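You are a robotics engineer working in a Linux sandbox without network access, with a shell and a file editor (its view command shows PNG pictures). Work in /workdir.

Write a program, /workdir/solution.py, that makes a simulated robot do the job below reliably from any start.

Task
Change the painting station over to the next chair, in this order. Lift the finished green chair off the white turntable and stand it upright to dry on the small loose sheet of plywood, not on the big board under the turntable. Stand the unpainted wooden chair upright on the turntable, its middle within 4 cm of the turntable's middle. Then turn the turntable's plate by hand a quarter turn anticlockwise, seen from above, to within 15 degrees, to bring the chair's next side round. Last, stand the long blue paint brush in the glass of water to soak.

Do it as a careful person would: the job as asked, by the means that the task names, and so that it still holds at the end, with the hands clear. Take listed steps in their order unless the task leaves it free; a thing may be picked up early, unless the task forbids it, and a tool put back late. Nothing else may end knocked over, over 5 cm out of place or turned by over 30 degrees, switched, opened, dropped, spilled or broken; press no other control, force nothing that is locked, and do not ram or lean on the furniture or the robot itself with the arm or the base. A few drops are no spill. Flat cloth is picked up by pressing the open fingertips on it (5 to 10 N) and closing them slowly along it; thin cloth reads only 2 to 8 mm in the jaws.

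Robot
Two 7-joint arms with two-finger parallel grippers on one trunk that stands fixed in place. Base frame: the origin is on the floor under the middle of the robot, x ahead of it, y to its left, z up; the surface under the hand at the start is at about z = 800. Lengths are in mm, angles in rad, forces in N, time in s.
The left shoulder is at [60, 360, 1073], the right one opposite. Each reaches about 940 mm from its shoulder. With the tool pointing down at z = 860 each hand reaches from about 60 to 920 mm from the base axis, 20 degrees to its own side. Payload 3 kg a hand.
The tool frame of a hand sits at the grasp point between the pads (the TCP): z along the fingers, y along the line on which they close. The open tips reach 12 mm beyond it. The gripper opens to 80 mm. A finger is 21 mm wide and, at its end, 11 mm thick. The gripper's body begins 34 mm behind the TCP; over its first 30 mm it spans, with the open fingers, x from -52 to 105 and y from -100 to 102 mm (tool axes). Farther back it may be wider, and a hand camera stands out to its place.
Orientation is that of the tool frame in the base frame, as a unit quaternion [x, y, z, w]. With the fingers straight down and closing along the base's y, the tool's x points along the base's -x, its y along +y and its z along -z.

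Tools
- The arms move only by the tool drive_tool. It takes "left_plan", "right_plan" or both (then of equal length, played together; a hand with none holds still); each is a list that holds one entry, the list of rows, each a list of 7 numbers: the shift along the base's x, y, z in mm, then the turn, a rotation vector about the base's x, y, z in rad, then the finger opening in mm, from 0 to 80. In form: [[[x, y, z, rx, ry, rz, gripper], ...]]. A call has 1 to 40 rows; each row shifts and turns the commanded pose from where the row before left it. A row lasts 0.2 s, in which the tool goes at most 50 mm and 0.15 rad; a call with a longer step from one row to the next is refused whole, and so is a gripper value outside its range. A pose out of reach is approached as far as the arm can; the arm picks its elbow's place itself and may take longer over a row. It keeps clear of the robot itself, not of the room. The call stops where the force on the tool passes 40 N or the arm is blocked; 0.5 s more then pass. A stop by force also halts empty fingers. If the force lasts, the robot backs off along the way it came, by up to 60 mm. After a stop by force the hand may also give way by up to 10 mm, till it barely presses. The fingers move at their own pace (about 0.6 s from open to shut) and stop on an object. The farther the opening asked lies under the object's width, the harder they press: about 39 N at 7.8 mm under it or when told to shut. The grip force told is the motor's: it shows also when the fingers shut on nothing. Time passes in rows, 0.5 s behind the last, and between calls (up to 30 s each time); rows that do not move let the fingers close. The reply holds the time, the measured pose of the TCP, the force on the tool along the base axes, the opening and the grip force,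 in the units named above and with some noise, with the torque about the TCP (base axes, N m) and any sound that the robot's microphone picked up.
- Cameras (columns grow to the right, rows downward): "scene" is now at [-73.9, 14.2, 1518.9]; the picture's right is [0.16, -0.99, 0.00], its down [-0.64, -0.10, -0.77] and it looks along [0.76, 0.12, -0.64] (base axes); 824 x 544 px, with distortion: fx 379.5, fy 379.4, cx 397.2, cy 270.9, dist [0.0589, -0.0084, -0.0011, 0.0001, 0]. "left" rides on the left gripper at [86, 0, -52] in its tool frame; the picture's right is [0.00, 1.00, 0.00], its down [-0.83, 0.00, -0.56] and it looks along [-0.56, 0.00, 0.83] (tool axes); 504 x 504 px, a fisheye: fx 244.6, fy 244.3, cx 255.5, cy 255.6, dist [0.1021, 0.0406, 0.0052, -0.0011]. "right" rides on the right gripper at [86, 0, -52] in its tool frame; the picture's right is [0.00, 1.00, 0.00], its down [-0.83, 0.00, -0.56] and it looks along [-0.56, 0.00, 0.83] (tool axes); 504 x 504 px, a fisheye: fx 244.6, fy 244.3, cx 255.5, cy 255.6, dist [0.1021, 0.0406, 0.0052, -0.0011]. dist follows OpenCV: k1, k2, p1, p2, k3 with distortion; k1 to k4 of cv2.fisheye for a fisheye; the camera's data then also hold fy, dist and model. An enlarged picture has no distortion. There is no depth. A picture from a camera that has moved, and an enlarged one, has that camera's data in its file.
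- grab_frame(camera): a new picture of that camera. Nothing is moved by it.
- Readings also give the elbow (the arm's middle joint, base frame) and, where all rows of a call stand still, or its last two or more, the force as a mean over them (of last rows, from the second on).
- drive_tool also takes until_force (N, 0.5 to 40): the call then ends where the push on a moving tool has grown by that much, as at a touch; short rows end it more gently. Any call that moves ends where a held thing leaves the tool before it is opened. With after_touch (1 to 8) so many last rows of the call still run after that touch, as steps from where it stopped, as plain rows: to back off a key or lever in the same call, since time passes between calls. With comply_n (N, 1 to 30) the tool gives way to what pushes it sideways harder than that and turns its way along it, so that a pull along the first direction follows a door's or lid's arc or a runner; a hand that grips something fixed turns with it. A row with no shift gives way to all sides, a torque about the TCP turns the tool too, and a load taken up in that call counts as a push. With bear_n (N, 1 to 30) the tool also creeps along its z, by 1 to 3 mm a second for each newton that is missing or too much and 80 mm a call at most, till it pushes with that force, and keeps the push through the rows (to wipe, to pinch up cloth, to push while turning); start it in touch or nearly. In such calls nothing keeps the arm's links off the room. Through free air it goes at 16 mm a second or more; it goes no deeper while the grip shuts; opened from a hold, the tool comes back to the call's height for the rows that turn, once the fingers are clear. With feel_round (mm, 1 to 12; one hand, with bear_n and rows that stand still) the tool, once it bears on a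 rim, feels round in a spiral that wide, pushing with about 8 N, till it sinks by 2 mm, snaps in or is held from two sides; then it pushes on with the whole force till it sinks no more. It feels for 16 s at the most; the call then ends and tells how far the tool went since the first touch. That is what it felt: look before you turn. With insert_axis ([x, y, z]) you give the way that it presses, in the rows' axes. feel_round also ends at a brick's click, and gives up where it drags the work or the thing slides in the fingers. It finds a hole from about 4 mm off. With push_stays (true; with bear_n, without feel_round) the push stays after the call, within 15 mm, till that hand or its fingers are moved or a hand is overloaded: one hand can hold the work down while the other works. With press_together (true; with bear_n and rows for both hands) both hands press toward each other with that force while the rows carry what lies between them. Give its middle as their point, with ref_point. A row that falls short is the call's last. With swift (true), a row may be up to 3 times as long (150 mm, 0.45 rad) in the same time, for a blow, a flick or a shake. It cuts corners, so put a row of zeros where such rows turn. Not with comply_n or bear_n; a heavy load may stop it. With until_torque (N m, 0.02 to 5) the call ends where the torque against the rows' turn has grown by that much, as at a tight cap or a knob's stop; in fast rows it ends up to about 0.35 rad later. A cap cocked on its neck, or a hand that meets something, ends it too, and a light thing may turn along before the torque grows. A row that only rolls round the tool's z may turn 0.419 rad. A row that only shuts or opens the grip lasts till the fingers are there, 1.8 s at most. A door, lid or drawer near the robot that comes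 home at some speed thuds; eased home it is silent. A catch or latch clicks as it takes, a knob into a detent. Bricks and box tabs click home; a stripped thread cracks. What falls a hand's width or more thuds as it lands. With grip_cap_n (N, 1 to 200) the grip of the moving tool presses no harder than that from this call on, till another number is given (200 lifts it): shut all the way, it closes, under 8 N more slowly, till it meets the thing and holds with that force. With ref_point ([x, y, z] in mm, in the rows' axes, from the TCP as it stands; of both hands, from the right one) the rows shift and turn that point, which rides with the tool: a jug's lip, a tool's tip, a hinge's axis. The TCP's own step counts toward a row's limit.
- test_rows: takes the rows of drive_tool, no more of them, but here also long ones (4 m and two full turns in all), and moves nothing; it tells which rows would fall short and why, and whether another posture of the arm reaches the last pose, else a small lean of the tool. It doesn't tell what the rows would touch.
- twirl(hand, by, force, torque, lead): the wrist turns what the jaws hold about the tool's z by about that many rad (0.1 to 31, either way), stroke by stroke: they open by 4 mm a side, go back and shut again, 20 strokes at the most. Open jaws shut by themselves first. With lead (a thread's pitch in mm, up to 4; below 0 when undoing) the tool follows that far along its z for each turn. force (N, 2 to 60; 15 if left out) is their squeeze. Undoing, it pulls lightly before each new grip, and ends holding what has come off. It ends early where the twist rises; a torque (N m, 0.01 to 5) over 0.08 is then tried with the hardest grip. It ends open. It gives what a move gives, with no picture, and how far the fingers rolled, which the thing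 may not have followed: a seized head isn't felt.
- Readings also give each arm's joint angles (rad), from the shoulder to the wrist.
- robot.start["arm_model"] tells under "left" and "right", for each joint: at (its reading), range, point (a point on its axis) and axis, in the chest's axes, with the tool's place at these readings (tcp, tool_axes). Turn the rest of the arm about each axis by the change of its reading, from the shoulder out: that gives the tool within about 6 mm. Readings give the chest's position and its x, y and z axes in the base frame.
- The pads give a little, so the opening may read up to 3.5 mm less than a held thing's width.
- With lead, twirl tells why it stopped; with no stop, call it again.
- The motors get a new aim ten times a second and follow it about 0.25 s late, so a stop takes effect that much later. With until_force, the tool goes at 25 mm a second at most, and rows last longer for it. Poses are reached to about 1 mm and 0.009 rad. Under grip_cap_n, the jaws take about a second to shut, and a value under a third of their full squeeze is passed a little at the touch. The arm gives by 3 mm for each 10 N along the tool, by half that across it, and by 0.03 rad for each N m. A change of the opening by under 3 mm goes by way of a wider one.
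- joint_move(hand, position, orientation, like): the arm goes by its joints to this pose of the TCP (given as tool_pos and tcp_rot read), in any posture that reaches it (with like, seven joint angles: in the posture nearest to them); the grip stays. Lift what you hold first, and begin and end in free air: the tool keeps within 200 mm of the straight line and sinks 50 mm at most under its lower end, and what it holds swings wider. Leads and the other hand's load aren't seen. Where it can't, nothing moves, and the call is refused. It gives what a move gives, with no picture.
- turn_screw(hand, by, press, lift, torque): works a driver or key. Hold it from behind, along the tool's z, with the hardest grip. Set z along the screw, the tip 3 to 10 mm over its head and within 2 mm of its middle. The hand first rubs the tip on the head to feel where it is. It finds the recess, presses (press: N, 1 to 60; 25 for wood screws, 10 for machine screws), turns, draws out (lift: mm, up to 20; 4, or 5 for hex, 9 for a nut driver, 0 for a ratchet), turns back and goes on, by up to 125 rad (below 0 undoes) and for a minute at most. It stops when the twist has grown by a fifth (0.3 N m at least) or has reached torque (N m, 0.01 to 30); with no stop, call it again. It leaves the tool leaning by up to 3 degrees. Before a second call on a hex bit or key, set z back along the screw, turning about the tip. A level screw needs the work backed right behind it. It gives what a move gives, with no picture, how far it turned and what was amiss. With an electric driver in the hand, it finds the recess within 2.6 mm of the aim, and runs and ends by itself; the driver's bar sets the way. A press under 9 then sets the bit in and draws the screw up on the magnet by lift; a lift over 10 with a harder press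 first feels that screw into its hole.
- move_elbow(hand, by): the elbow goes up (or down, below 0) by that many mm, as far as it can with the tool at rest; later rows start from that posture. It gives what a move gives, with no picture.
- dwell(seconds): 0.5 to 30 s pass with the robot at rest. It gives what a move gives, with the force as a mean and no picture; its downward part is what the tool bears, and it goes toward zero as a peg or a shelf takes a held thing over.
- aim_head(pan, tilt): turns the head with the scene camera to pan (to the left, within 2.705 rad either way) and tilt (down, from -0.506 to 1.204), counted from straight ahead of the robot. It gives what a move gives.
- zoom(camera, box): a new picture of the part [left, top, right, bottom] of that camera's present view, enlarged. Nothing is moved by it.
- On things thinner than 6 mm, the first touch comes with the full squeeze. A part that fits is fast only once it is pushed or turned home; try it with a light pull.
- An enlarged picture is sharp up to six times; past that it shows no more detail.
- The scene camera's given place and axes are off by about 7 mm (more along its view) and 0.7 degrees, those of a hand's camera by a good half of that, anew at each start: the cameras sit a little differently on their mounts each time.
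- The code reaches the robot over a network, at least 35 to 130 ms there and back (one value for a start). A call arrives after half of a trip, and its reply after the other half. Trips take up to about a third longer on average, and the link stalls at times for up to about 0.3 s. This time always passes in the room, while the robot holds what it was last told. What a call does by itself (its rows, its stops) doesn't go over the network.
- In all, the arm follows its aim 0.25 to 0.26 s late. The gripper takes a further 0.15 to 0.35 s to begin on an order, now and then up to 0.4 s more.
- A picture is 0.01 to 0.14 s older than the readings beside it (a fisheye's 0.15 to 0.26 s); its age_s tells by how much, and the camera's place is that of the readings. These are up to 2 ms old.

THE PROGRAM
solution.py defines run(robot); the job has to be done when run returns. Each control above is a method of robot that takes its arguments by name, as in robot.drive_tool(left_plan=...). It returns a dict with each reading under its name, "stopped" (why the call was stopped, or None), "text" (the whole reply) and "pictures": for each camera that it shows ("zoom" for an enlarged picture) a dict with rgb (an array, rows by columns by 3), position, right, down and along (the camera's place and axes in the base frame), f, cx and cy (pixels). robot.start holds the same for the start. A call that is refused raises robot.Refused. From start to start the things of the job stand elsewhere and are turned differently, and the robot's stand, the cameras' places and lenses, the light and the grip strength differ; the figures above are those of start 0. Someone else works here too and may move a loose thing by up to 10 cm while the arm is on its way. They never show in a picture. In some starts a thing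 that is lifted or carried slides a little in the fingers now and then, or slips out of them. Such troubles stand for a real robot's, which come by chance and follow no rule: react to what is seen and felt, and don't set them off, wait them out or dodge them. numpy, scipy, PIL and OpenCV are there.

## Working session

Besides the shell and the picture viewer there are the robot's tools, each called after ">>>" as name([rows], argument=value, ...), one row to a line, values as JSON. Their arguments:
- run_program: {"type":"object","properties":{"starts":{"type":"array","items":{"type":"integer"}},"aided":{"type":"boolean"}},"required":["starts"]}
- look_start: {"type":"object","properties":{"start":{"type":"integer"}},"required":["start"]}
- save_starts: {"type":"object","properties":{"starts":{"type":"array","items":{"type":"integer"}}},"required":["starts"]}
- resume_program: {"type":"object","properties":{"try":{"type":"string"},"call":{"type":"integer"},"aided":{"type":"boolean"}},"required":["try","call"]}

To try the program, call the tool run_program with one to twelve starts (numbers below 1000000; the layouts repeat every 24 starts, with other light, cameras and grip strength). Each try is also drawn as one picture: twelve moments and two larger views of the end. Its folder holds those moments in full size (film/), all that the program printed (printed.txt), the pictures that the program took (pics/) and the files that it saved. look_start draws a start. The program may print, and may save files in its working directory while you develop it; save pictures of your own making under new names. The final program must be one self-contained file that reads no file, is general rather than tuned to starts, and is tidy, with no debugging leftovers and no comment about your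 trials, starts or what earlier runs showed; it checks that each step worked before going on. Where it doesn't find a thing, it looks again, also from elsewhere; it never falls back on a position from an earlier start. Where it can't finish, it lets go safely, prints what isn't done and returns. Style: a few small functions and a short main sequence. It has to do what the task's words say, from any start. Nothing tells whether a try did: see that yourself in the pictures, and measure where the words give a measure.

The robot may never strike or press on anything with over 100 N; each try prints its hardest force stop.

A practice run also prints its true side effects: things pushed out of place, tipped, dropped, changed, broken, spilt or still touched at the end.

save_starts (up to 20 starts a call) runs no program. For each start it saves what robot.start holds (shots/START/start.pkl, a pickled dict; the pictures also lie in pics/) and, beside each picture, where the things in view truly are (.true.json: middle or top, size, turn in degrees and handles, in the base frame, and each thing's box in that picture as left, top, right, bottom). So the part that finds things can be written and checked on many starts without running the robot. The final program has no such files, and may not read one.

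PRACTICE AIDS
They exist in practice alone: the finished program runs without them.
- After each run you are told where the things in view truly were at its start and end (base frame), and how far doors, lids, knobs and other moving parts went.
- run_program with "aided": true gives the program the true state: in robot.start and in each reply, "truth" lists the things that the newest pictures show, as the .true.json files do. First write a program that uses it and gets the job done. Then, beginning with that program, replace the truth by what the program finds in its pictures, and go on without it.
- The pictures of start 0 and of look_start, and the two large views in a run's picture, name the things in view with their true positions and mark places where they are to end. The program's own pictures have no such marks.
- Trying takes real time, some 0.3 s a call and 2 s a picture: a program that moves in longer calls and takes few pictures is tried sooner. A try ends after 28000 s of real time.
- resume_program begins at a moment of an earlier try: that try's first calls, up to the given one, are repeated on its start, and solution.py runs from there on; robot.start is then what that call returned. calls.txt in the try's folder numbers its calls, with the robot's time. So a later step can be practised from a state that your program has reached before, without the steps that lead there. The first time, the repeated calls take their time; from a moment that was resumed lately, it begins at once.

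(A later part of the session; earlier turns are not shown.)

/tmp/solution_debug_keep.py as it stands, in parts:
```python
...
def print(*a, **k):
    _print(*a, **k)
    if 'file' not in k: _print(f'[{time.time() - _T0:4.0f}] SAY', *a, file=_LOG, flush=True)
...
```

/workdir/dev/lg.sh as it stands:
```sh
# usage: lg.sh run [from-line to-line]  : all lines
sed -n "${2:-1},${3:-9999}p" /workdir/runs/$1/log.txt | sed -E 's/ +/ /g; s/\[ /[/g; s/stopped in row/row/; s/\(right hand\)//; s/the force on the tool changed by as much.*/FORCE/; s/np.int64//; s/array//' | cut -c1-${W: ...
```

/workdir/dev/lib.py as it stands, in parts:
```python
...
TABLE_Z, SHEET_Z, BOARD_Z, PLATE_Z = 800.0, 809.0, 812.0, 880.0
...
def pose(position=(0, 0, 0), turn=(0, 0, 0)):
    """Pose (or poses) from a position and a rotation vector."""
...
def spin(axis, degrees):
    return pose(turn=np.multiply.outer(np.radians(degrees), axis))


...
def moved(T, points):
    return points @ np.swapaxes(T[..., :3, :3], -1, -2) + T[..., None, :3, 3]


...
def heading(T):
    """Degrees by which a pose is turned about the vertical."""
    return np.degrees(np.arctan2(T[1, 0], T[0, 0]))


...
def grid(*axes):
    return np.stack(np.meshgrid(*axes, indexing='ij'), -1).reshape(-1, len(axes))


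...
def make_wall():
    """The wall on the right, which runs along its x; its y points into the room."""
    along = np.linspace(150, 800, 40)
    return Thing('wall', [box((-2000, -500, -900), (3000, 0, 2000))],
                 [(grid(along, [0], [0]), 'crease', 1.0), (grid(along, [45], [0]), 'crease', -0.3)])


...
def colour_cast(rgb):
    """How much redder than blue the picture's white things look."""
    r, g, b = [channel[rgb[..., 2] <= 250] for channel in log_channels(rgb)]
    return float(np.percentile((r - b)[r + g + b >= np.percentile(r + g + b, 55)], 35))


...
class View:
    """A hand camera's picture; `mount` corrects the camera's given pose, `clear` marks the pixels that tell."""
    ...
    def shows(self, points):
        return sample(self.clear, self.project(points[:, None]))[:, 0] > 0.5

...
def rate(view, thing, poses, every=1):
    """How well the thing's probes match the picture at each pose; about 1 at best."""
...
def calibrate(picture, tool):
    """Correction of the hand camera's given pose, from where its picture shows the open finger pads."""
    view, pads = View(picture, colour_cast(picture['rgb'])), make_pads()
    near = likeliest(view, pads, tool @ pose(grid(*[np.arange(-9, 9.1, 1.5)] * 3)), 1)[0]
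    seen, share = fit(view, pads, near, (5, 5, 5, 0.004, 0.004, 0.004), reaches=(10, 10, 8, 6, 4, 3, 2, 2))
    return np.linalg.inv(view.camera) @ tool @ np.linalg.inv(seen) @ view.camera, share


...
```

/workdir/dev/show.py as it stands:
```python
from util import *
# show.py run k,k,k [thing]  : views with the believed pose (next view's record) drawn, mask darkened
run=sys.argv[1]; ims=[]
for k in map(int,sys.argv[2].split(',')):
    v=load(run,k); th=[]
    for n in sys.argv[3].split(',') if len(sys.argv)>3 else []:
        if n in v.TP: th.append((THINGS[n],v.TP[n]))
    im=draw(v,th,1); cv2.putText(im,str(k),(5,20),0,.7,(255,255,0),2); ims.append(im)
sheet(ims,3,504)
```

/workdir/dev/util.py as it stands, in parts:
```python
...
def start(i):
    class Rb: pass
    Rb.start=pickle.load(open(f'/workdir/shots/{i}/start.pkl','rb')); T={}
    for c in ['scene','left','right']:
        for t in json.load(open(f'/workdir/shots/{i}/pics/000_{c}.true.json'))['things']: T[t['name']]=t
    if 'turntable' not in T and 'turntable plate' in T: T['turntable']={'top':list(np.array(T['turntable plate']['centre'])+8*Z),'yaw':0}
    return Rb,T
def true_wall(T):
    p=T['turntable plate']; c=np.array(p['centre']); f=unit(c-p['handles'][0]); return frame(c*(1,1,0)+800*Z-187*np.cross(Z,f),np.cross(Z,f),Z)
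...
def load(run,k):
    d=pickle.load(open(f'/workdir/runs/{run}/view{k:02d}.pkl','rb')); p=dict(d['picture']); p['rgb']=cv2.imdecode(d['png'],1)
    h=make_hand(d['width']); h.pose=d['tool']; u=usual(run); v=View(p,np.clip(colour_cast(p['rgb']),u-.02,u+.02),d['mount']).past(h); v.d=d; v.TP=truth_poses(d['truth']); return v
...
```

>>> run_program(starts=[200,201,202,203,204,205,206,207,208,209,210,211])

```text
start 200: the program ran to its end; ended at 299 s after 122 calls; force stops 0; side effects: none; picture: runs/028_start200/film.png
truly, at the start (base frame, mm): finished model chair middle [941.0, -296.0, 965.0], turned -106.0 degrees; plywood sheet middle [348.0, 219.0, 804.0], turned 98.0 degrees; small wooden chair middle [606.0, -438.0, 885.0], turned 82.0 degrees; turntable top [874.0, -341.0, 880.0], turned -180.0 degrees; turntable plate middle [874.0, -341.0, 872.0], turned to 0.0 degrees (shut 0.0, open 90.0); blue art brush middle [421.0, -382.0, 805.0], turned 106.0 degrees; rinsing glass middle [369.0, -178.0, 846.0], turned -147.0 degrees; teach arm upper link middle [813.0, 108.0, 927.0], turned to -0.0 degrees (shut 0.0, open 60.0); teach arm fore link middle [804.0, 83.0, 890.0], turned to 0.0 degrees (shut 0.0, open 100.0); teach arm hand middle [799.0, 99.0, 838.0], turned to 0.0 degrees (shut 0.0, open 110.0); teach arm swivel middle [837.0, 133.0, 884.0], turned to -0.0 degrees (shut 0.0, open -45.0); lid of the green paint middle [520.0, 295.0, 845.0], turned 180.0 degrees
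truly, at the end (base frame, mm): finished model chair middle [345.0, 211.0, 894.0], turned -6.0 degrees; plywood sheet middle [348.0, 219.0, 804.0], turned 98.0 degrees; small wooden chair middle [871.0, -338.0, 965.0], turned -121.0 degrees; turntable top [874.0, -341.0, 880.0], turned -90.0 degrees; turntable plate middle [874.0, -341.0, 872.0], turned to 89.7 degrees (shut 0.0, open 90.0); blue art brush middle [338.0, -199.0, 901.0], turned 35.0 degrees; rinsing glass middle [369.0, -178.0, 846.0], turned -147.0 degrees; lid of the green paint middle [520.0, 295.0, 845.0], turned 180.0 degrees; teach arm upper link middle [813.0, 108.0, 927.0], turned to -0.0 degrees (shut 0.0, open 60.0); teach arm fore link middle [804.0, 83.0, 890.0], turned to 0.0 degrees (shut 0.0, open 100.0); pot of green paint middle [520.0, 295.0, 823.0], turned 180.0 degrees; lid of the blue paint middle [600.0, 295.0, 845.0], turned 180.0 degrees
truly, parts that move: turntable plate turns from 0 (shut) to 90 (open) degrees: 0 at the start, 0 to 89.8 on the way, 89.7 at the end; teach arm upper link turns from 0 (shut) to 60 (open) degrees: -0 at the start, -0 to -0 on the way, -0 at the end; teach arm fore link turns from 0 (shut) to 100 (open) degrees: 0 at the start, 0 to 0 on the way, 0 at the end; teach arm hand turns from 0 (shut) to 110 (open) degrees: 0 at the start, 0 to 0 on the way, 0 at the end; teach arm swivel turns from 0 (shut) to -45 (open) degrees: -0 at the start, -0 to -0 on the way, -0 at the end; turntable knob turns from -135 (shut) to 135 (open) degrees: -0 at the start, -0 to -0 on the way, -0 at the end; yellow play button slides from 0 (shut) to 1 (open) mm: -0 at the start, -0 to -0 on the way, -0 at the end; power switch turns from 0 (shut) to 28 (open) degrees: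 0 at the start, 0 to 0 on the way, 0 at the end
Done: stand the green chair on the plywood sheet
Done: stand the wooden chair on the turntable
Done: turn the plate a quarter turn
Trying again: the brush is not where it was
Done: stand the brush in the glass

start 201: the program ran to its end; ended at 323 s after 128 calls; force stops 0; side effects: none; picture: runs/028_start201/film.png
truly, at the start (base frame, mm): finished model chair middle [813.0, -339.0, 965.0], turned 93.0 degrees; plywood sheet middle [359.0, 195.0, 804.0], turned 170.0 degrees; small wooden chair middle [551.0, -443.0, 885.0], turned -120.0 degrees; turntable top [873.0, -341.0, 880.0], turned 180.0 degrees; turntable plate middle [873.0, -341.0, 872.0], turned to 0.0 degrees (shut 0.0, open 90.0); blue art brush middle [390.0, -191.0, 805.0], turned -94.0 degrees; rinsing glass middle [235.0, -76.0, 846.0], turned 8.0 degrees; teach arm upper link middle [813.0, 108.0, 927.0], turned to -0.0 degrees (shut 0.0, open 60.0); teach arm fore link middle [804.0, 82.0, 890.0], turned to 0.0 degrees (shut 0.0, open 100.0); teach arm hand middle [799.0, 98.0, 838.0], turned to 0.0 degrees (shut 0.0, open 110.0); teach arm swivel middle [837.0, 132.0, 884.0], turned to -0.0 degrees (shut 0.0, open -45.0); lid of the blue paint middle [600.0, 295.0, 845.0], turned 180.0 degrees; lid of the green paint middle [520.0, 295.0, 845.0], turned 180.0 degrees; lid of the red paint middle [680.0, 295.0, 845.0], turned 180.0 degrees; pot of blue paint middle [600.0, 295.0, 823.0], turned 180.0 degrees; pot of green paint middle [520.0, 295.0, 823.0], turned 180.0 degrees
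truly, at the end (base frame, mm): finished model chair middle [360.0, 197.0, 894.0], turned 156.0 degrees; plywood sheet middle [359.0, 195.0, 804.0], turned 170.0 degrees; small wooden chair middle [870.0, -341.0, 965.0], turned 20.0 degrees; turntable top [873.0, -341.0, 880.0], turned -88.0 degrees; turntable plate middle [873.0, -341.0, 872.0], turned to 91.7 degrees (shut 0.0, open 90.0); blue art brush middle [199.0, -86.0, 901.0], turned 18.0 degrees; rinsing glass middle [235.0, -76.0, 846.0], turned 8.0 degrees
truly, parts that move: turntable plate turns from 0 (shut) to 90 (open) degrees: 0 at the start, -0.1 to 91.8 on the way, 91.7 at the end; teach arm upper link turns from 0 (shut) to 60 (open) degrees: -0 at the start, -0 to -0 on the way, -0 at the end; teach arm fore link turns from 0 (shut) to 100 (open) degrees: 0 at the start, 0 to 0 on the way, 0 at the end; teach arm hand turns from 0 (shut) to 110 (open) degrees: 0 at the start, 0 to 0 on the way, 0 at the end; teach arm swivel turns from 0 (shut) to -45 (open) degrees: -0 at the start, -0 to -0 on the way, -0 at the end; turntable knob turns from -135 (shut) to 135 (open) degrees: -0 at the start, -0 to -0 on the way, -0 at the end; yellow play button slides from 0 (shut) to 1 (open) mm: -0 at the start, -0 to -0 on the way, -0 at the end; power switch turns from 0 (shut) to 28 (open) degrees: 0 at the start, 0 to 0 on the way, 0 at the end
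Done: stand the green chair on the plywood sheet
Done: stand the wooden chair on the turntable
Done: turn the plate a quarter turn
Done: stand the brush in the glass

start 202: the program ran to its end; ended at 266 s after 83 calls; force stops 0; side effects: none; picture: runs/028_start202/film.png
truly, at the start (base frame, mm): finished model chair middle [579.0, -1119.0, 965.0], turned -101.0 degrees; plywood sheet middle [540.0, -460.0, 804.0], turned -141.0 degrees; small wooden chair middle [297.0, -944.0, 885.0], turned 49.0 degrees; turntable top [518.0, -1071.0, 880.0], turned 135.0 degrees; turntable plate middle [518.0, -1071.0, 872.0], turned to 0.0 degrees (shut 0.0, open 90.0); blue art brush middle [135.0, -671.0, 805.0], turned 108.0 degrees; rinsing glass middle [320.0, -634.0, 846.0], turned -164.0 degrees
truly, at the end (base frame, mm): plywood sheet middle [540.0, -460.0, 804.0], turned -141.0 degrees; rinsing glass middle [320.0, -634.0, 846.0], turned -164.0 degrees
truly, parts that move: turntable plate turns from 0 (shut) to 90 (open) degrees: 0 at the start, 0 to 0 on the way, 0 at the end; teach arm upper link turns from 0 (shut) to 60 (open) degrees: -0 at the start, -0 to -0 on the way, -0 at the end
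Gave up: not found: turntable, glass, brush, green chair. Not done: stand the green chair on the plywood sheet; stand the wooden chair on the turntable; turn the plate a quarter turn; stand the brush in the glass

start 203: the program ran to its end; ended at 272 s after 105 calls; force stops 0; side effects: none; picture: runs/028_start203/film.png
truly, at the start (base frame, mm): finished model chair middle [818.0, -353.0, 965.0], turned -128.0 degrees; plywood sheet middle [329.0, 203.0, 804.0], turned -163.0 degrees; small wooden chair middle [647.0, -368.0, 885.0], turned -99.0 degrees; turntable top [874.0, -341.0, 880.0], turned 180.0 degrees; turntable plate middle [874.0, -341.0, 872.0], turned to -0.0 degrees (shut 0.0, open 90.0); blue art brush middle [409.0, -238.0, 805.0], turned -13.0 degrees; rinsing glass middle [232.0, -136.0, 846.0], turned -93.0 degrees; teach arm upper link middle [813.0, 108.0, 927.0], turned to -0.0 degrees (shut 0.0, open 60.0); teach arm fore link middle [804.0, 83.0, 890.0], turned to 0.0 degrees (shut 0.0, open 100.0); teach arm swivel middle [837.0, 133.0, 884.0], turned to -0.0 degrees (shut 0.0, open -45.0); teach arm hand middle [799.0, 99.0, 838.0], turned to 0.0 degrees (shut 0.0, open 110.0); lid of the blue paint middle [600.0, 295.0, 845.0], turned 180.0 degrees; lid of the green paint middle [520.0, 295.0, 845.0], turned 180.0 degrees; lid of the red paint middle [680.0, 295.0, 845.0], turned 180.0 degrees; pot of blue paint middle [600.0, 295.0, 823.0], turned 180.0 degrees; stirring stick middle [730.0, 245.0, 802.0], turned -4.0 degrees
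truly, at the end (base frame, mm): finished model chair middle [324.0, 200.0, 894.0], turned -43.0 degrees; plywood sheet middle [329.0, 203.0, 804.0], turned -163.0 degrees; small wooden chair middle [872.0, -341.0, 965.0], turned -2.0 degrees; turntable top [874.0, -341.0, 880.0], turned -92.0 degrees; turntable plate middle [874.0, -341.0, 872.0], turned to 88.3 degrees (shut 0.0, open 90.0); blue art brush middle [195.0, -137.0, 901.0], turned 2.0 degrees; rinsing glass middle [232.0, -136.0, 846.0], turned -93.0 degrees
truly, parts that move: turntable plate turns from 0 (shut) to 90 (open) degrees: -0 at the start, -0 to 88.3 on the way, 88.3 at the end; teach arm upper link turns from 0 (shut) to 60 (open) degrees: -0 at the start, -0 to -0 on the way, -0 at the end; teach arm fore link turns from 0 (shut) to 100 (open) degrees: 0 at the start, 0 to 0 on the way, 0 at the end; teach arm swivel turns from 0 (shut) to -45 (open) degrees: -0 at the start, -0 to -0 on the way, -0 at the end; teach arm hand turns from 0 (shut) to 110 (open) degrees: 0 at the start, 0 to 0 on the way, 0 at the end; turntable knob turns from -135 (shut) to 135 (open) degrees: -0 at the start, -0 to -0 on the way, -0 at the end
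Done: stand the green chair on the plywood sheet
Done: stand the wooden chair on the turntable
Done: turn the plate a quarter turn
Done: stand the brush in the glass

start 204: the program ran to its end; ended at 370 s after 135 calls; force stops 0; side effects: none; picture: runs/028_start204/film.png
truly, at the start (base frame, mm): finished model chair middle [868.0, -315.0, 965.0], turned -137.0 degrees; plywood sheet middle [386.0, 308.0, 804.0], turned -63.0 degrees; small wooden chair middle [679.0, -469.0, 885.0], turned -140.0 degrees; turntable top [923.0, -341.0, 880.0], turned 180.0 degrees; turntable plate middle [923.0, -341.0, 872.0], turned to 0.0 degrees (shut 0.0, open 90.0); blue art brush middle [486.0, -35.0, 805.0], turned 12.0 degrees; rinsing glass middle [483.0, -201.0, 846.0], turned 154.0 degrees
truly, at the end (base frame, mm): finished model chair middle [381.0, 304.0, 894.0], turned -63.0 degrees; plywood sheet middle [386.0, 308.0, 804.0], turned -63.0 degrees; small wooden chair middle [923.0, -340.0, 965.0], turned 19.0 degrees; turntable top [923.0, -341.0, 880.0], turned -90.0 degrees; turntable plate middle [923.0, -341.0, 872.0], turned to 89.9 degrees (shut 0.0, open 90.0); blue art brush middle [467.0, -234.0, 901.0], turned 58.0 degrees; rinsing glass middle [483.0, -201.0, 846.0], turned 154.0 degrees; teach arm upper link middle [863.0, 108.0, 927.0], turned to -0.0 degrees (shut 0.0, open 60.0); teach arm fore link middle [854.0, 82.0, 890.0], turned to 0.0 degrees (shut 0.0, open 100.0); teach arm hand middle [849.0, 98.0, 838.0], turned to 0.0 degrees (shut 0.0, open 110.0); teach arm swivel middle [887.0, 132.0, 884.0], turned to -0.0 degrees (shut 0.0, open -45.0); lid of the green paint middle [570.0, 295.0, 845.0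], turned 180.0 degrees
truly, parts that move: turntable plate turns from 0 (shut) to 90 (open) degrees: 0 at the start, 0 to 89.9 on the way, 89.9 at the end; teach arm upper link turns from 0 (shut) to 60 (open) degrees: -0 at the start, -0 to -0 on the way, -0 at the end; teach arm fore link turns from 0 (shut) to 100 (open) degrees: 0 at the start, 0 to 0 on the way, 0 at the end; teach arm hand turns from 0 (shut) to 110 (open) degrees: 0 at the start, 0 to 0 on the way, 0 at the end; teach arm swivel turns from 0 (shut) to -45 (open) degrees: -0 at the start, -0 to -0 on the way, -0 at the end; turntable knob turns from -135 (shut) to 135 (open) degrees: -0 at the start, -0 to -0 on the way, -0 at the end; yellow play button slides from 0 (shut) to 1 (open) mm: -0 at the start, -0 to -0 on the way, -0 at the end
Done: stand the green chair on the plywood sheet
Done: stand the wooden chair on the turntable
Done: turn the plate a quarter turn
Trying again: the hand was stopped: stopped in row 9 (right hand): the held thing left the tool; the commanded pose is now the measured one
Done: stand the brush in the glass

start 205: the program ran to its end; ended at 394 s after 151 calls; force stops 0; side effects: none; picture: runs/028_start205/film.png
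truly, at the start (base frame, mm): finished model chair middle [977.0, -339.0, 965.0], turned 122.0 degrees; plywood sheet middle [350.0, 224.0, 804.0], turned -176.0 degrees; small wooden chair middle [619.0, -460.0, 885.0], turned 148.0 degrees; turntable top [924.0, -391.0, 880.0], turned -180.0 degrees; turntable plate middle [924.0, -391.0, 872.0], turned to 0.0 degrees (shut 0.0, open 90.0); blue art brush middle [334.0, -461.0, 805.0], turned 6.0 degrees; rinsing glass middle [501.0, -282.0, 846.0], turned 85.0 degrees; lid of the green paint middle [570.0, 245.0, 845.0], turned 180.0 degrees; pot of green paint middle [570.0, 245.0, 823.0], turned 180.0 degrees
truly, at the end (base frame, mm): finished model chair middle [344.0, 229.0, 894.0], turned -115.0 degrees; plywood sheet middle [350.0, 224.0, 804.0], turned -176.0 degrees; small wooden chair middle [921.0, -390.0, 965.0], turned -78.0 degrees; turntable top [924.0, -391.0, 880.0], turned -93.0 degrees; turntable plate middle [924.0, -391.0, 872.0], turned to 87.1 degrees (shut 0.0, open 90.0); blue art brush middle [480.0, -313.0, 901.0], turned 58.0 degrees; rinsing glass middle [501.0, -282.0, 846.0], turned 85.0 degrees
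truly, parts that move: turntable plate turns from 0 (shut) to 90 (open) degrees: 0 at the start, 0 to 87.1 on the way, 87.1 at the end; teach arm upper link turns from 0 (shut) to 60 (open) degrees: -0 at the start, -0 to -0 on the way, -0 at the end; teach arm fore link turns from 0 (shut) to 100 (open) degrees: 0 at the start, 0 to 0 on the way, 0 at the end; teach arm hand turns from 0 (shut) to 110 (open) degrees: 0 at the start, 0 to 0 on the way, 0 at the end; teach arm swivel turns from 0 (shut) to -45 (open) degrees: -0 at the start, -0 to -0 on the way, -0 at the end; turntable knob turns from -135 (shut) to 135 (open) degrees: -0 at the start, -0 to -0 on the way, -0 at the end; yellow play button slides from 0 (shut) to 1 (open) mm: -0 at the start, -0 to -0 on the way, -0 at the end; power switch turns from 0 (shut) to 28 (open) degrees: 0 at the start, 0 to 0 on the way, 0 at the end
Done: stand the green chair on the plywood sheet
Done: stand the wooden chair on the turntable
Done: turn the plate a quarter turn
Done: stand the brush in the glass

start 206: the program ran to its end; ended at 328 s after 123 calls; force stops 0; side effects: none; picture: runs/028_start206/film.png
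truly, at the start (base frame, mm): finished model chair middle [861.0, -255.0, 965.0], turned -170.0 degrees; plywood sheet middle [450.0, 110.0, 804.0], turned 172.0 degrees; small wooden chair middle [623.0, -354.0, 885.0], turned 137.0 degrees; turntable top [874.0, -341.0, 880.0], turned -180.0 degrees; turntable plate middle [874.0, -341.0, 872.0], turned to 0.0 degrees (shut 0.0, open 90.0); blue art brush middle [416.0, -65.0, 805.0], turned -2.0 degrees; rinsing glass middle [224.0, -164.0, 846.0], turned -1.0 degrees; teach arm upper link middle [813.0, 108.0, 927.0], turned to -0.0 degrees (shut 0.0, open 60.0); teach arm fore link middle [804.0, 83.0, 890.0], turned to 0.0 degrees (shut 0.0, open 100.0); lid of the green paint middle [520.0, 295.0, 845.0], turned 180.0 degrees; lid of the blue paint middle [600.0, 295.0, 845.0], turned 180.0 degrees; pot of green paint middle [520.0, 295.0, 823.0], turned 180.0 degrees; teach arm hand middle [799.0, 99.0, 838.0], turned to 0.0 degrees (shut 0.0, open 110.0)
truly, at the end (base frame, mm): finished model chair middle [452.0, 118.0, 894.0], turned 171.0 degrees; plywood sheet middle [450.0, 110.0, 804.0], turned 172.0 degrees; small wooden chair middle [872.0, -341.0, 965.0], turned -61.0 degrees; turntable top [874.0, -341.0, 880.0], turned -91.0 degrees; turntable plate middle [874.0, -341.0, 872.0], turned to 88.6 degrees (shut 0.0, open 90.0); blue art brush middle [197.0, -190.0, 901.0], turned 43.0 degrees; rinsing glass middle [224.0, -164.0, 846.0], turned -1.0 degrees
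truly, parts that move: turntable plate turns from 0 (shut) to 90 (open) degrees: 0 at the start, 0 to 88.6 on the way, 88.6 at the end; teach arm upper link turns from 0 (shut) to 60 (open) degrees: -0 at the start, -0 to -0 on the way, -0 at the end; teach arm fore link turns from 0 (shut) to 100 (open) degrees: 0 at the start, 0 to 0 on the way, 0 at the end; teach arm hand turns from 0 (shut) to 110 (open) degrees: 0 at the start, 0 to 0 on the way, 0 at the end; teach arm swivel turns from 0 (shut) to -45 (open) degrees: -0 at the start, -0 to -0 on the way, -0 at the end; turntable knob turns from -135 (shut) to 135 (open) degrees: -0 at the start, -0 to -0 on the way, -0 at the end
Done: stand the green chair on the plywood sheet
Done: stand the wooden chair on the turntable
Done: turn the plate a quarter turn
Done: stand the brush in the glass

start 207: the program ran to its end; ended at 331 s after 121 calls; force stops 0; side effects: none; picture: runs/028_start207/film.png
truly, at the start (base frame, mm): finished model chair middle [927.0, -389.0, 965.0], turned -174.0 degrees; plywood sheet middle [494.0, 111.0, 804.0], turned 125.0 degrees; small wooden chair middle [677.0, -415.0, 885.0], turned -156.0 degrees; turntable top [924.0, -341.0, 880.0], turned -180.0 degrees; turntable plate middle [924.0, -341.0, 872.0], turned to 0.0 degrees (shut 0.0, open 90.0); blue art brush middle [406.0, -404.0, 805.0], turned 10.0 degrees; rinsing glass middle [310.0, -244.0, 846.0], turned -93.0 degrees; teach arm upper link middle [863.0, 108.0, 927.0], turned to -0.0 degrees (shut 0.0, open 60.0); teach arm fore link middle [854.0, 83.0, 890.0], turned to 0.0 degrees (shut 0.0, open 100.0); lid of the green paint middle [570.0, 295.0, 845.0], turned 180.0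 degrees; lid of the blue paint middle [650.0, 295.0, 845.0], turned 180.0 degrees
truly, at the end (base frame, mm): finished model chair middle [497.0, 110.0, 894.0], turned -114.0 degrees; plywood sheet middle [494.0, 111.0, 804.0], turned 125.0 degrees; small wooden chair middle [925.0, -341.0, 965.0], turned 28.0 degrees; turntable top [924.0, -341.0, 880.0], turned -93.0 degrees; turntable plate middle [924.0, -341.0, 872.0], turned to 86.8 degrees (shut 0.0, open 90.0); blue art brush middle [273.0, -248.0, 901.0], turned 3.0 degrees; rinsing glass middle [310.0, -244.0, 846.0], turned -93.0 degrees
truly, parts that move: turntable plate turns from 0 (shut) to 90 (open) degrees: 0 at the start, -0.5 to 87.1 on the way, 86.8 at the end; teach arm upper link turns from 0 (shut) to 60 (open) degrees: -0 at the start, -0 to -0 on the way, -0 at the end; teach arm fore link turns from 0 (shut) to 100 (open) degrees: 0 at the start, 0 to 0 on the way, 0 at the end; teach arm hand turns from 0 (shut) to 110 (open) degrees: 0 at the start, 0 to 0 on the way, 0 at the end; teach arm swivel turns from 0 (shut) to -45 (open) degrees: -0 at the start, -0 to -0 on the way, -0 at the end; turntable knob turns from -135 (shut) to 135 (open) degrees: -0 at the start, -0 to -0 on the way, -0 at the end; yellow play button slides from 0 (shut) to 1 (open) mm: -0 at the start, -0 to -0 on the way, -0 at the end
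Trying again: the hand was stopped: stopped in row 19 (right hand): the held thing left the tool; the commanded pose is now the measured one
Trying again: the green chair has slipped out
Done: stand the green chair on the plywood sheet
Done: stand the wooden chair on the turntable
Done: turn the plate a quarter turn
Done: stand the brush in the glass

start 208: the program ran to its end; ended at 290 s after 109 calls; force stops 0; side effects: none; picture: runs/028_start208/film.png
truly, at the start (base frame, mm): finished model chair middle [969.0, -377.0, 965.0], turned -120.0 degrees; plywood sheet middle [435.0, 11.0, 804.0], turned -42.0 degrees; small wooden chair middle [702.0, -475.0, 885.0], turned 69.0 degrees; turntable top [924.0, -391.0, 880.0], turned -180.0 degrees; turntable plate middle [924.0, -391.0, 872.0], turned to 0.0 degrees (shut 0.0, open 90.0); blue art brush middle [340.0, -424.0, 805.0], turned 139.0 degrees; rinsing glass middle [494.0, -346.0, 846.0], turned 62.0 degrees; lid of the green paint middle [570.0, 245.0, 845.0], turned 180.0 degrees; pot of green paint middle [570.0, 245.0, 823.0], turned 180.0 degrees; lid of the blue paint middle [650.0, 245.0, 845.0], turned 180.0 degrees
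truly, at the end (base frame, mm): finished model chair middle [432.0, 18.0, 894.0], turned -147.0 degrees; plywood sheet middle [435.0, 11.0, 804.0], turned -42.0 degrees; small wooden chair middle [922.0, -411.0, 965.0], turned -33.0 degrees; turntable top [924.0, -391.0, 880.0], turned -93.0 degrees; turntable plate middle [924.0, -391.0, 872.0], turned to 87.3 degrees (shut 0.0, open 90.0); blue art brush middle [464.0, -368.0, 901.0], turned 36.0 degrees; rinsing glass middle [494.0, -346.0, 846.0], turned 62.0 degrees
truly, parts that move: turntable plate turns from 0 (shut) to 90 (open) degrees: 0 at the start, 0 to 87.4 on the way, 87.3 at the end; teach arm upper link turns from 0 (shut) to 60 (open) degrees: -0 at the start, -0 to -0 on the way, -0 at the end; teach arm fore link turns from 0 (shut) to 100 (open) degrees: 0 at the start, 0 to 0 on the way, 0 at the end; teach arm hand turns from 0 (shut) to 110 (open) degrees: 0 at the start, 0 to 0 on the way, 0 at the end; teach arm swivel turns from 0 (shut) to -45 (open) degrees: -0 at the start, -0 to -0 on the way, -0 at the end; turntable knob turns from -135 (shut) to 135 (open) degrees: -0 at the start, -0 to -0 on the way, -0 at the end; yellow play button slides from 0 (shut) to 1 (open) mm: -0 at the start, -0 to -0 on the way, -0 at the end; power switch turns from 0 (shut) to 28 (open) degrees: 0 at the start, 0 to 0 on the way, 0 at the end
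Done: stand the green chair on the plywood sheet
Done: stand the wooden chair on the turntable
Done: turn the plate a quarter turn
Done: stand the brush in the glass

start 209: the program ran to its end; ended at 297 s after 112 calls; force stops 0; side effects: none; picture: runs/028_start209/film.png
truly, at the start (base frame, mm): finished model chair middle [917.0, -345.0, 965.0], turned -11.0 degrees; plywood sheet middle [426.0, 226.0, 804.0], turned 90.0 degrees; small wooden chair middle [669.0, -425.0, 885.0], turned -77.0 degrees; turntable top [923.0, -391.0, 880.0], turned 180.0 degrees; turntable plate middle [923.0, -391.0, 872.0], turned to 0.0 degrees (shut 0.0, open 90.0); blue art brush middle [416.0, -419.0, 805.0], turned 83.0 degrees; rinsing glass middle [458.0, 2.0, 846.0], turned 135.0 degrees; lid of the green paint middle [570.0, 245.0, 845.0], turned 180.0 degrees
truly, at the end (base frame, mm): finished model chair middle [431.0, 218.0, 894.0], turned 46.0 degrees; plywood sheet middle [426.0, 226.0, 804.0], turned 90.0 degrees; small wooden chair middle [922.0, -391.0, 965.0], turned 28.0 degrees; turntable plate middle [923.0, -391.0, 872.0], turned to 87.3 degrees (shut 0.0, open 90.0); blue art brush middle [423.0, 14.0, 901.0], turned -20.0 degrees; rinsing glass middle [458.0, 2.0, 846.0], turned 135.0 degrees; teach arm upper link middle [863.0, 58.0, 927.0], turned to -0.0 degrees (shut 0.0, open 60.0); teach arm fore link middle [854.0, 32.0, 890.0], turned to 0.0 degrees (shut 0.0, open 100.0); teach arm hand middle [849.0, 48.0, 838.0], turned to 0.0 degrees (shut 0.0, open 110.0); teach arm swivel middle [887.0, 82.0, 884.0], turned to -0.0 degrees (shut 0.0, open -45.0); lid of the green paint middle [570.0, 245.0,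 845.0], turned 180.0 degrees; lid of the blue paint middle [650.0, 245.0, 845.0], turned 180.0 degrees; pot of green paint middle [570.0, 245.0, 823.0], turned 180.0 degrees; pot of blue paint middle [650.0, 245.0, 823.0], turned 180.0 degrees; lid of the red paint middle [730.0, 245.0, 845.0], turned 180.0 degrees; stirring stick middle [780.0, 195.0, 802.0], turned -4.0 degrees
truly, parts that move: turntable plate turns from 0 (shut) to 90 (open) degrees: 0 at the start, 0 to 87.3 on the way, 87.3 at the end; turntable knob turns from -135 (shut) to 135 (open) degrees: -0 at the start, -0 to -0 on the way, -0 at the end; teach arm fore link turns from 0 (shut) to 100 (open) degrees: 0 at the start, 0 to 0 on the way, 0 at the end; yellow play button slides from 0 (shut) to 1 (open) mm: -0 at the start, -0 to -0 on the way, -0 at the end; teach arm upper link turns from 0 (shut) to 60 (open) degrees: -0 at the start, -0 to -0 on the way, -0 at the end; teach arm hand turns from 0 (shut) to 110 (open) degrees: 0 at the start, 0 to 0 on the way, 0 at the end; teach arm swivel turns from 0 (shut) to -45 (open) degrees: -0 at the start, -0 to -0 on the way, -0 at the end
Done: stand the green chair on the plywood sheet
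Done: stand the wooden chair on the turntable
Done: turn the plate a quarter turn
Done: stand the brush in the glass

start 210: the program ran to its end; ended at 308 s after 122 calls; force stops 0; side effects: none; picture: runs/028_start210/film.png
truly, at the start (base frame, mm): finished model chair middle [958.0, -354.0, 965.0], turned -39.0 degrees; plywood sheet middle [299.0, 202.0, 804.0], turned 23.0 degrees; small wooden chair middle [698.0, -445.0, 885.0], turned -45.0 degrees; turntable top [874.0, -341.0, 880.0], turned 180.0 degrees; turntable plate middle [874.0, -341.0, 872.0], turned to -0.0 degrees (shut 0.0, open 90.0); blue art brush middle [351.0, -333.0, 805.0], turned 20.0 degrees; rinsing glass middle [459.0, -66.0, 846.0], turned -70.0 degrees; teach arm upper link middle [813.0, 108.0, 927.0], turned to -0.0 degrees (shut 0.0, open 60.0)
truly, at the end (base frame, mm): finished model chair middle [303.0, 194.0, 894.0], turned 53.0 degrees; plywood sheet middle [299.0, 202.0, 804.0], turned 23.0 degrees; small wooden chair middle [875.0, -340.0, 965.0], turned 41.0 degrees; turntable top [874.0, -341.0, 880.0], turned -92.0 degrees; turntable plate middle [874.0, -341.0, 872.0], turned to 88.3 degrees (shut 0.0, open 90.0); blue art brush middle [432.0, -40.0, 901.0], turned -43.0 degrees; rinsing glass middle [459.0, -66.0, 846.0], turned -70.0 degrees
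truly, parts that move: turntable plate turns from 0 (shut) to 90 (open) degrees: -0 at the start, -0 to 88.3 on the way, 88.3 at the end; teach arm upper link turns from 0 (shut) to 60 (open) degrees: -0 at the start, -0 to -0 on the way, -0 at the end; teach arm fore link turns from 0 (shut) to 100 (open) degrees: 0 at the start, 0 to 0 on the way, 0 at the end; teach arm swivel turns from 0 (shut) to -45 (open) degrees: -0 at the start, -0 to -0 on the way, -0 at the end; teach arm hand turns from 0 (shut) to 110 (open) degrees: 0 at the start, 0 to 0 on the way, 0 at the end; turntable knob turns from -135 (shut) to 135 (open) degrees: -0 at the start, -0 to -0 on the way, -0 at the end
Done: stand the green chair on the plywood sheet
Done: stand the wooden chair on the turntable
Done: turn the plate a quarter turn
Done: stand the brush in the glass

start 211: the program ran to its end; ended at 269 s after 101 calls; force stops 0; side effects: none; picture: runs/028_start211/film.png
truly, at the start (base frame, mm): finished model chair middle [943.0, -333.0, 965.0], turned 8.0 degrees; plywood sheet middle [429.0, 147.0, 804.0], turned 83.0 degrees; small wooden chair middle [671.0, -419.0, 885.0], turned 53.0 degrees; turntable top [974.0, -341.0, 880.0], turned -180.0 degrees; turntable plate middle [974.0, -341.0, 872.0], turned to 0.0 degrees (shut 0.0, open 90.0); blue art brush middle [496.0, -353.0, 805.0], turned 105.0 degrees; rinsing glass middle [490.0, -104.0, 846.0], turned -170.0 degrees
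truly, at the end (base frame, mm): finished model chair middle [434.0, 149.0, 894.0], turned 114.0 degrees; plywood sheet middle [429.0, 147.0, 804.0], turned 83.0 degrees; small wooden chair middle [974.0, -343.0, 965.0], turned 160.0 degrees; turntable plate middle [974.0, -341.0, 872.0], turned to 87.1 degrees (shut 0.0, open 90.0); blue art brush middle [454.0, -95.0, 901.0], turned -14.0 degrees; rinsing glass middle [490.0, -104.0, 846.0], turned -170.0 degrees; grey elbow wire middle [905.0, 94.0, 946.0]; red elbow wire middle [907.0, 98.0, 947.0]; green elbow wire middle [907.0, 100.0, 941.0]; teach arm fore link middle [904.0, 83.0, 890.0], turned to 0.0 degrees (shut 0.0, open 100.0); teach arm upper link middle [913.0, 108.0, 927.0], turned to -0.0 degrees (shut 0.0, open 60.0)
truly, parts that move: turntable plate turns from 0 (shut) to 90 (open) degrees: 0 at the start, -0.3 to 87.1 on the way, 87.1 at the end; teach arm upper link turns from 0 (shut) to 60 (open) degrees: -0 at the start, -0 to -0 on the way, -0 at the end; teach arm fore link turns from 0 (shut) to 100 (open) degrees: 0 at the start, 0 to 0 on the way, 0 at the end; teach arm hand turns from 0 (shut) to 110 (open) degrees: 0 at the start, 0 to 0 on the way, 0 at the end; teach arm swivel turns from 0 (shut) to -45 (open) degrees: -0 at the start, -0 to -0 on the way, -0 at the end; turntable knob turns from -135 (shut) to 135 (open) degrees: -0 at the start, -0 to -0 on the way, -0 at the end; yellow play button slides from 0 (shut) to 1 (open) mm: -0 at the start, -0 to -0 on the way, -0 at the end; power switch turns from 0 (shut) to 28 (open) degrees: 0 at the start, 0 to 0 on the way, 0 at the end
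Done: stand the green chair on the plywood sheet
Done: stand the wooden chair on the turntable
Done: turn the plate a quarter turn
Done: stand the brush in the glass
```

```bash
cd /workdir; W=170 sh dev/lg.sh 028_start202 1 40; cd dev; python show.py 028_start202 0,1,2,3,4,5
```

```text
[5] #2 VIEW 0 q [-0.52, -0.56, -0.04, 2.31, -0.02, 1.4, -0.56]
[7] #3 drive r t 4.2 [379.6 -568.5 1212.6] F [0.4 0.2 0.2] w 80.1 
[11] #5 VIEW 1 q [-0.43, -0.56, -0.12, 2.25, -0.06, 1.45, -0.95]
[11] wall [454.2 -702.6 800. ] 49.4 mount [5.5 -4.7 -4.8]
[12] #6 drive l t 7.3 [407.6 -51.6 1199.4] F [0.3 -0.2 -0.5] w 80.2 
[14] #7 joint l t 9.2 [445. 382.2 1266.3] F [-0.7 -0.2 0.5] w 80.2 
[15] #8 joint l t 11.7 [190.9 610.2 1222.7] F [0. 0.7 0.6] w 80.2 
[17] #9 joint r t 14.3 [453. -83.4 1288.6] F [0. 0.4 -0.1] w 80.1 
[18] #10 joint r t 16.2 [703.6 -100. 1088.1] F [-0.2 -0.1 0. ] w 80.1 
[21] #12 VIEW 2 q [0.32, 0.38, 0.06, 1.53, 0.08, 1.12, -0.71]
[37] #13 joint r t 25.2 [591.9 -243.6 1120. ] F [0.3 -0.7 0.2] w 80.1 
[39] #14 joint r t 27.0 [442.3 -339.6 1088.3] F [0.1 0.2 -0.4] w 80.1 
[41] #16 VIEW 3 q [0.03, -0.52, -0.03, 2.55, 0.13, 1.12, -1.62]
[47] search plywood sheet inf 0.81 [542.2 -462.1 800. ] yaw -140.7 tilt 0.0
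[90] search wooden chair inf 0.68 [535.1 -405. 894. ] yaw -50.5 tilt 0.0
[98] #17 joint r t 47.3 [224.2 -50.2 1088.3] F [-0.2 0.3 -0.5] w 80.1 
[102] #19 VIEW 4 q [0.87, -0.64, 0.13, 2.62, 0.23, 1.18, -1.73]
[191] #20 joint r t 65.2 [426. -92. 1102.3] F [1.2 0. 0.2] w 80.1 
[193] #21 joint r t 66.9 [607.8 -252.9 1088.7] F [-1. -0.3 0.4] w 80.1 
[196] #23 VIEW 5 q [0.22, -0.05, -0.04, 2.12, 0.05, 0.95, -0.37]
[204] search plywood sheet inf 0.62 [539.9 -463.5 800. ] yaw 39.6 tilt 0.0
[233] #24 joint r t 77.3 [515.5 -405.6 1101.4] F [-0.1 0.5 0.2] w 80.1 
[234] #25 joint r t 78.9 [392.2 -492.3 1088.8] F [0.2 0.3 1.4] w 80.1 
[237] #27 VIEW 6 q [-0.36, -0.62, -0.07, 2.62, 0.11, 1.13, -1.51]
[243] search plywood sheet inf 0.83 [542.8 -462.1 800. ] yaw 39.5 tilt 0.0
[283] #28 joint r t 92.1 [494.9 -272.6 1099.9] F [0.6 0.8 -0.6] w 80.1 
[284] #29 joint r t 93.7 [435.3 17.3 1088.9] F [0.3 0.3 0.2] w 80.1 
[288] #31 VIEW 7 q [0.6, -0.08, 0.15, 2.12, 0.17, 1.07, -1.43]
[333] #32 joint r t 106.8 [290.4 -90.2 1112.3] F [-0.5 0.1 0.7] w 80.1 
[336] #34 VIEW 8 q [0.74, -0.24, 0.2, 2.19, -0.11, 1.76, -1.26]
[352] search brush inf 0.68 [145.2 -676. 803.6] yaw 108.2 tilt 0.0
[372] #35 joint r t 119.0 [89.2 103.3 1088.8] F [0.9 -0.4 0.2] w 80.1 
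[375] #37 VIEW 9 q [0.84, -0.39, 0.6, 2.39, 0.36, 1.0, -0.86]
[433] #38 joint r t 134.3 [406.5 164. 1151.3] F [-1. -0.8 0.4] w 80.1 
[435] #39 joint r t 136.9 [740.6 -25.2 1088.4] F [0. 0.3 0.7] w 80.1 
[438] #41 VIEW 10 q [0.46, 0.68, 0.05, 1.06, -0.16, 1.34, -2.09]
[460] #42 joint r t 147.3 [378.9 63.1 1130.1] F [-0.1 -0.6 -0.7] w 80.1 
[463] #44 VIEW 11 q [1.01, 0.21, 0.18, 1.7, -0.65, 1.8, -2.05]
[508] call RAISED Failed('a move was refused: it found no way there; nothing moved')
[509] #45 joint r t 161.7 [115.8 38.5 1201.2] F [0.1 0.2 0.1] w 80.1 
```

View /workdir/dev/m0.png

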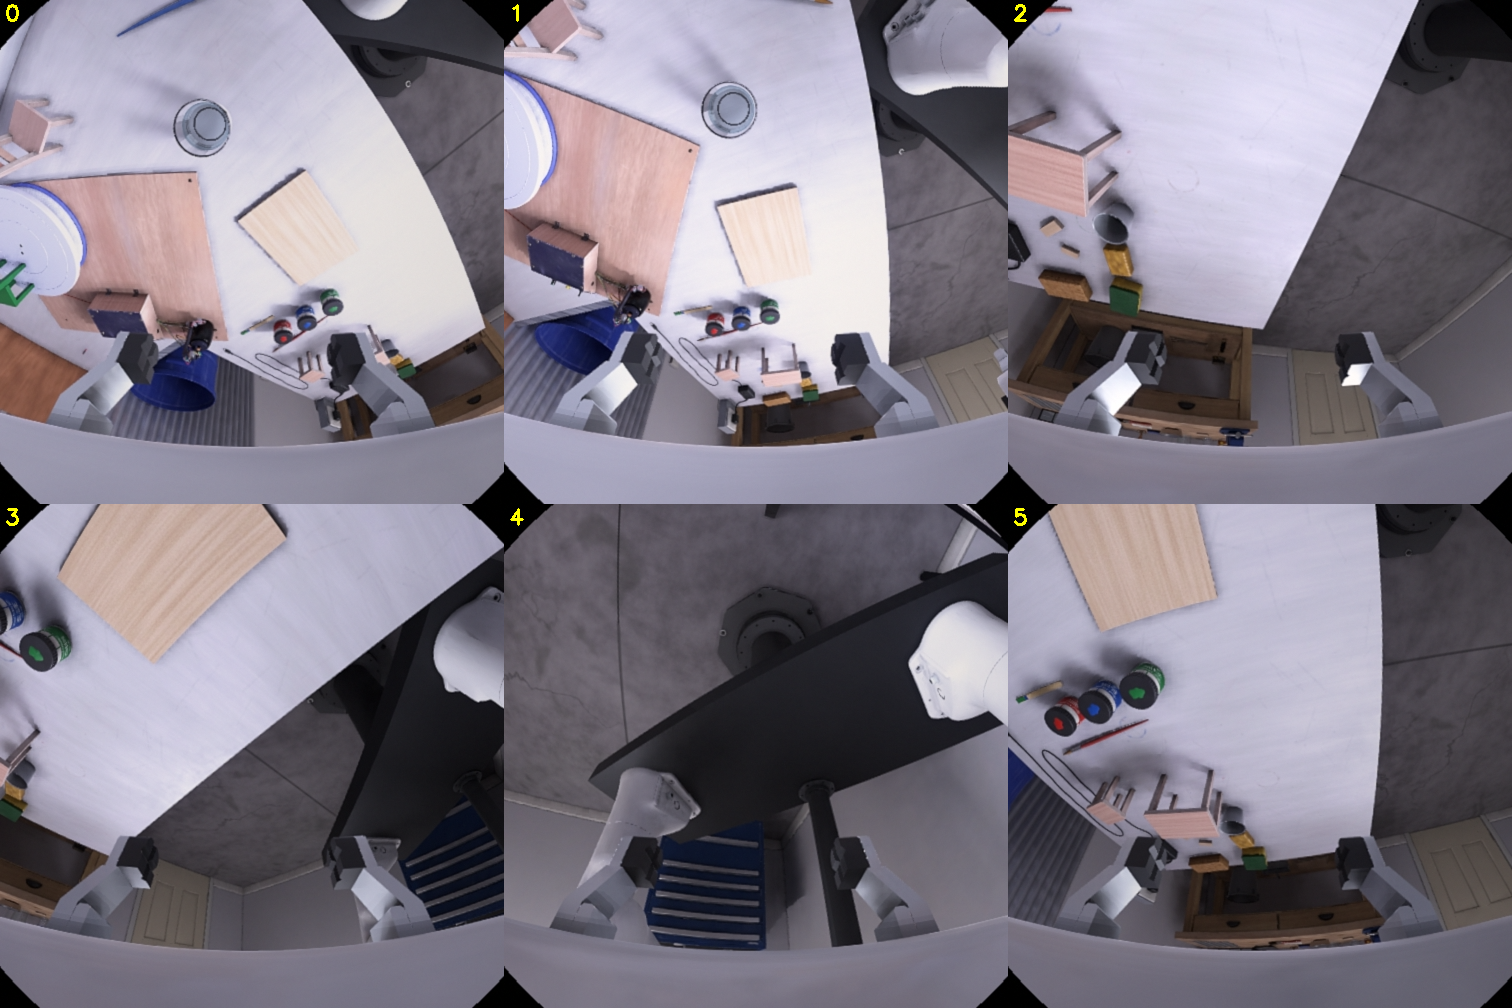

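```bash
cd /workdir/dev; ls ../shots | tr '\n' ' '; cat > t58.py <<'EOF'
from util import *
wall=make_wall()
def cands(shoulder,hand):
    origin=shoulder*(1,1,0)+TABLE_Z*Z
    turns,offsets=grid(np.arange(-70,70.1,1),np.arange(100,520,6)).T
    poses=pose(origin)@spin(Z,turns)@pose(-offsets[:,None]*Y)
    ok=np.einsum('na,na->n',hand-poses[:,:3,3],poses[:,:3,1])>70
    return poses[ok],turns[ok],offsets[ok]
rows=[]
for f in sorted(glob.glob('/workdir/runs/0[012][0-9]_*/view00.pkl')):
    run=f.split('/')[3]; d=pickle.load(open(f,'rb'))
    if d['poses']['wall'] is not None: continue
    i=int(run.split('start')[1])%24; Rb,T=start(i); W=true_wall(T)@pose(4*Y); sh=np.array([60,-360,1073.])
    p=dict(d['picture']); p['rgb']=cv2.imdecode(d['png'],1); m,share=calibrate(p,d['tool']); v=View(p,colour_cast(p['rgb']),m)
    P,t,o=cands(sh,d['tool'][:3,3]); r=rate(v,wall,P); to=(sh-W[:3,3])@W[:3,1]
    near=(np.abs(t-heading(W))<8)&(np.abs(o-to)<60); k=np.where(near,-9,r).argmax()
    rows.append((r[near].max()-r[k],run,i,f'true {r[near].max():.2f} shown {v.shows(moved(P[near][r[near].argmax()],wall.probes[0][0])).mean():.2f} false {r[k]:.2f} at {t[k]} {o[k]} pads {share:.2f} hand-wall {(d["tool"][:3,3]-W[:3,3])@W[:3,1]:.0f} z {d["tool"][2,3]:.0f} offs {to:.0f} {heading(W):.0f}'))
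for r in sorted(rows)[:22]: print(*r[1:])
print(len(rows), min(int(r[3].split('hand-wall')[1].split()[0]) for r in rows))
EOF
OMP_NUM_THREADS=1 python t58.py
```

```text
0 1 10 11 12 13 14 15 16 17 18 19 2 20 21 22 23 3 4 5 6 7 8 9 028_start202 10 true 0.08 shown 0.72 false 0.32 at 49.0 514.0 pads 0.94 hand-wall 438 z 1193 offs 358 -45
028_start204 12 true 0.42 shown 1.00 false 0.23 at -7.0 100.0 pads 0.99 hand-wall 204 z 1209 offs 164 0
012_start101 5 true 0.41 shown 1.00 false 0.18 at -8.0 154.0 pads 0.95 hand-wall 142 z 1104 offs 214 0
028_start211 19 true 0.45 shown 1.00 false 0.22 at -5.0 100.0 pads 0.99 hand-wall 126 z 1104 offs 164 0
010_start29 5 true 0.42 shown 1.00 false 0.18 at -8.0 148.0 pads 1.00 hand-wall 114 z 1159 offs 214 0
012_start108 12 true 0.43 shown 0.78 false 0.19 at -7.0 100.0 pads 0.99 hand-wall 121 z 1129 offs 164 0
012_start103 7 true 0.50 shown 1.00 false 0.26 at -5.0 100.0 pads 1.00 hand-wall 144 z 1213 offs 164 0
011_start29 5 true 0.42 shown 1.00 false 0.18 at -8.0 148.0 pads 1.00 hand-wall 114 z 1159 offs 214 0
011_start24 0 true 0.49 shown 1.00 false 0.25 at -5.0 100.0 pads 0.99 hand-wall 110 z 1186 offs 164 0
010_start24 0 true 0.49 shown 1.00 false 0.25 at -5.0 100.0 pads 0.99 hand-wall 110 z 1186 offs 164 0
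028_start210 18 true 0.50 shown 1.00 false 0.25 at -6.0 100.0 pads 0.99 hand-wall 204 z 1144 offs 164 0
028_start208 16 true 0.50 shown 1.00 false 0.25 at -5.0 148.0 pads 0.99 hand-wall 210 z 1209 offs 214 0
009_start5 5 true 0.43 shown 1.00 false 0.18 at -8.0 148.0 pads 0.98 hand-wall 120 z 1137 offs 214 0
013_start143 23 true 0.47 shown 1.00 false 0.22 at 8.0 250.0 pads 0.99 hand-wall 110 z 1162 offs 214 0
028_start207 15 true 0.49 shown 1.00 false 0.24 at -5.0 100.0 pads 1.00 hand-wall 138 z 1108 offs 164 0
010_start31 7 true 0.49 shown 1.00 false 0.24 at -6.0 100.0 pads 1.00 hand-wall 132 z 1143 offs 164 0
013_start126 6 true 0.51 shown 1.00 false 0.25 at -5.0 100.0 pads 0.99 hand-wall 170 z 1186 offs 164 0
012_start115 19 true 0.50 shown 0.97 false 0.24 at -6.0 100.0 pads 0.99 hand-wall 172 z 1162 offs 164 0
011_start70 22 true 0.51 shown 1.00 false 0.25 at -5.0 100.0 pads 1.00 hand-wall 129 z 1163 offs 164 0
009_start3 3 true 0.47 shown 0.97 false 0.21 at -5.0 100.0 pads 0.98 hand-wall 159 z 1110 offs 164 0
013_start121 1 true 0.47 shown 1.00 false 0.20 at -8.0 106.0 pads 0.97 hand-wall 161 z 1158 offs 164 0
028_start205 13 true 0.53 shown 1.00 false 0.25 at -6.0 148.0 pads 0.99 hand-wall 196 z 1203 offs 214 0
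60 105
```

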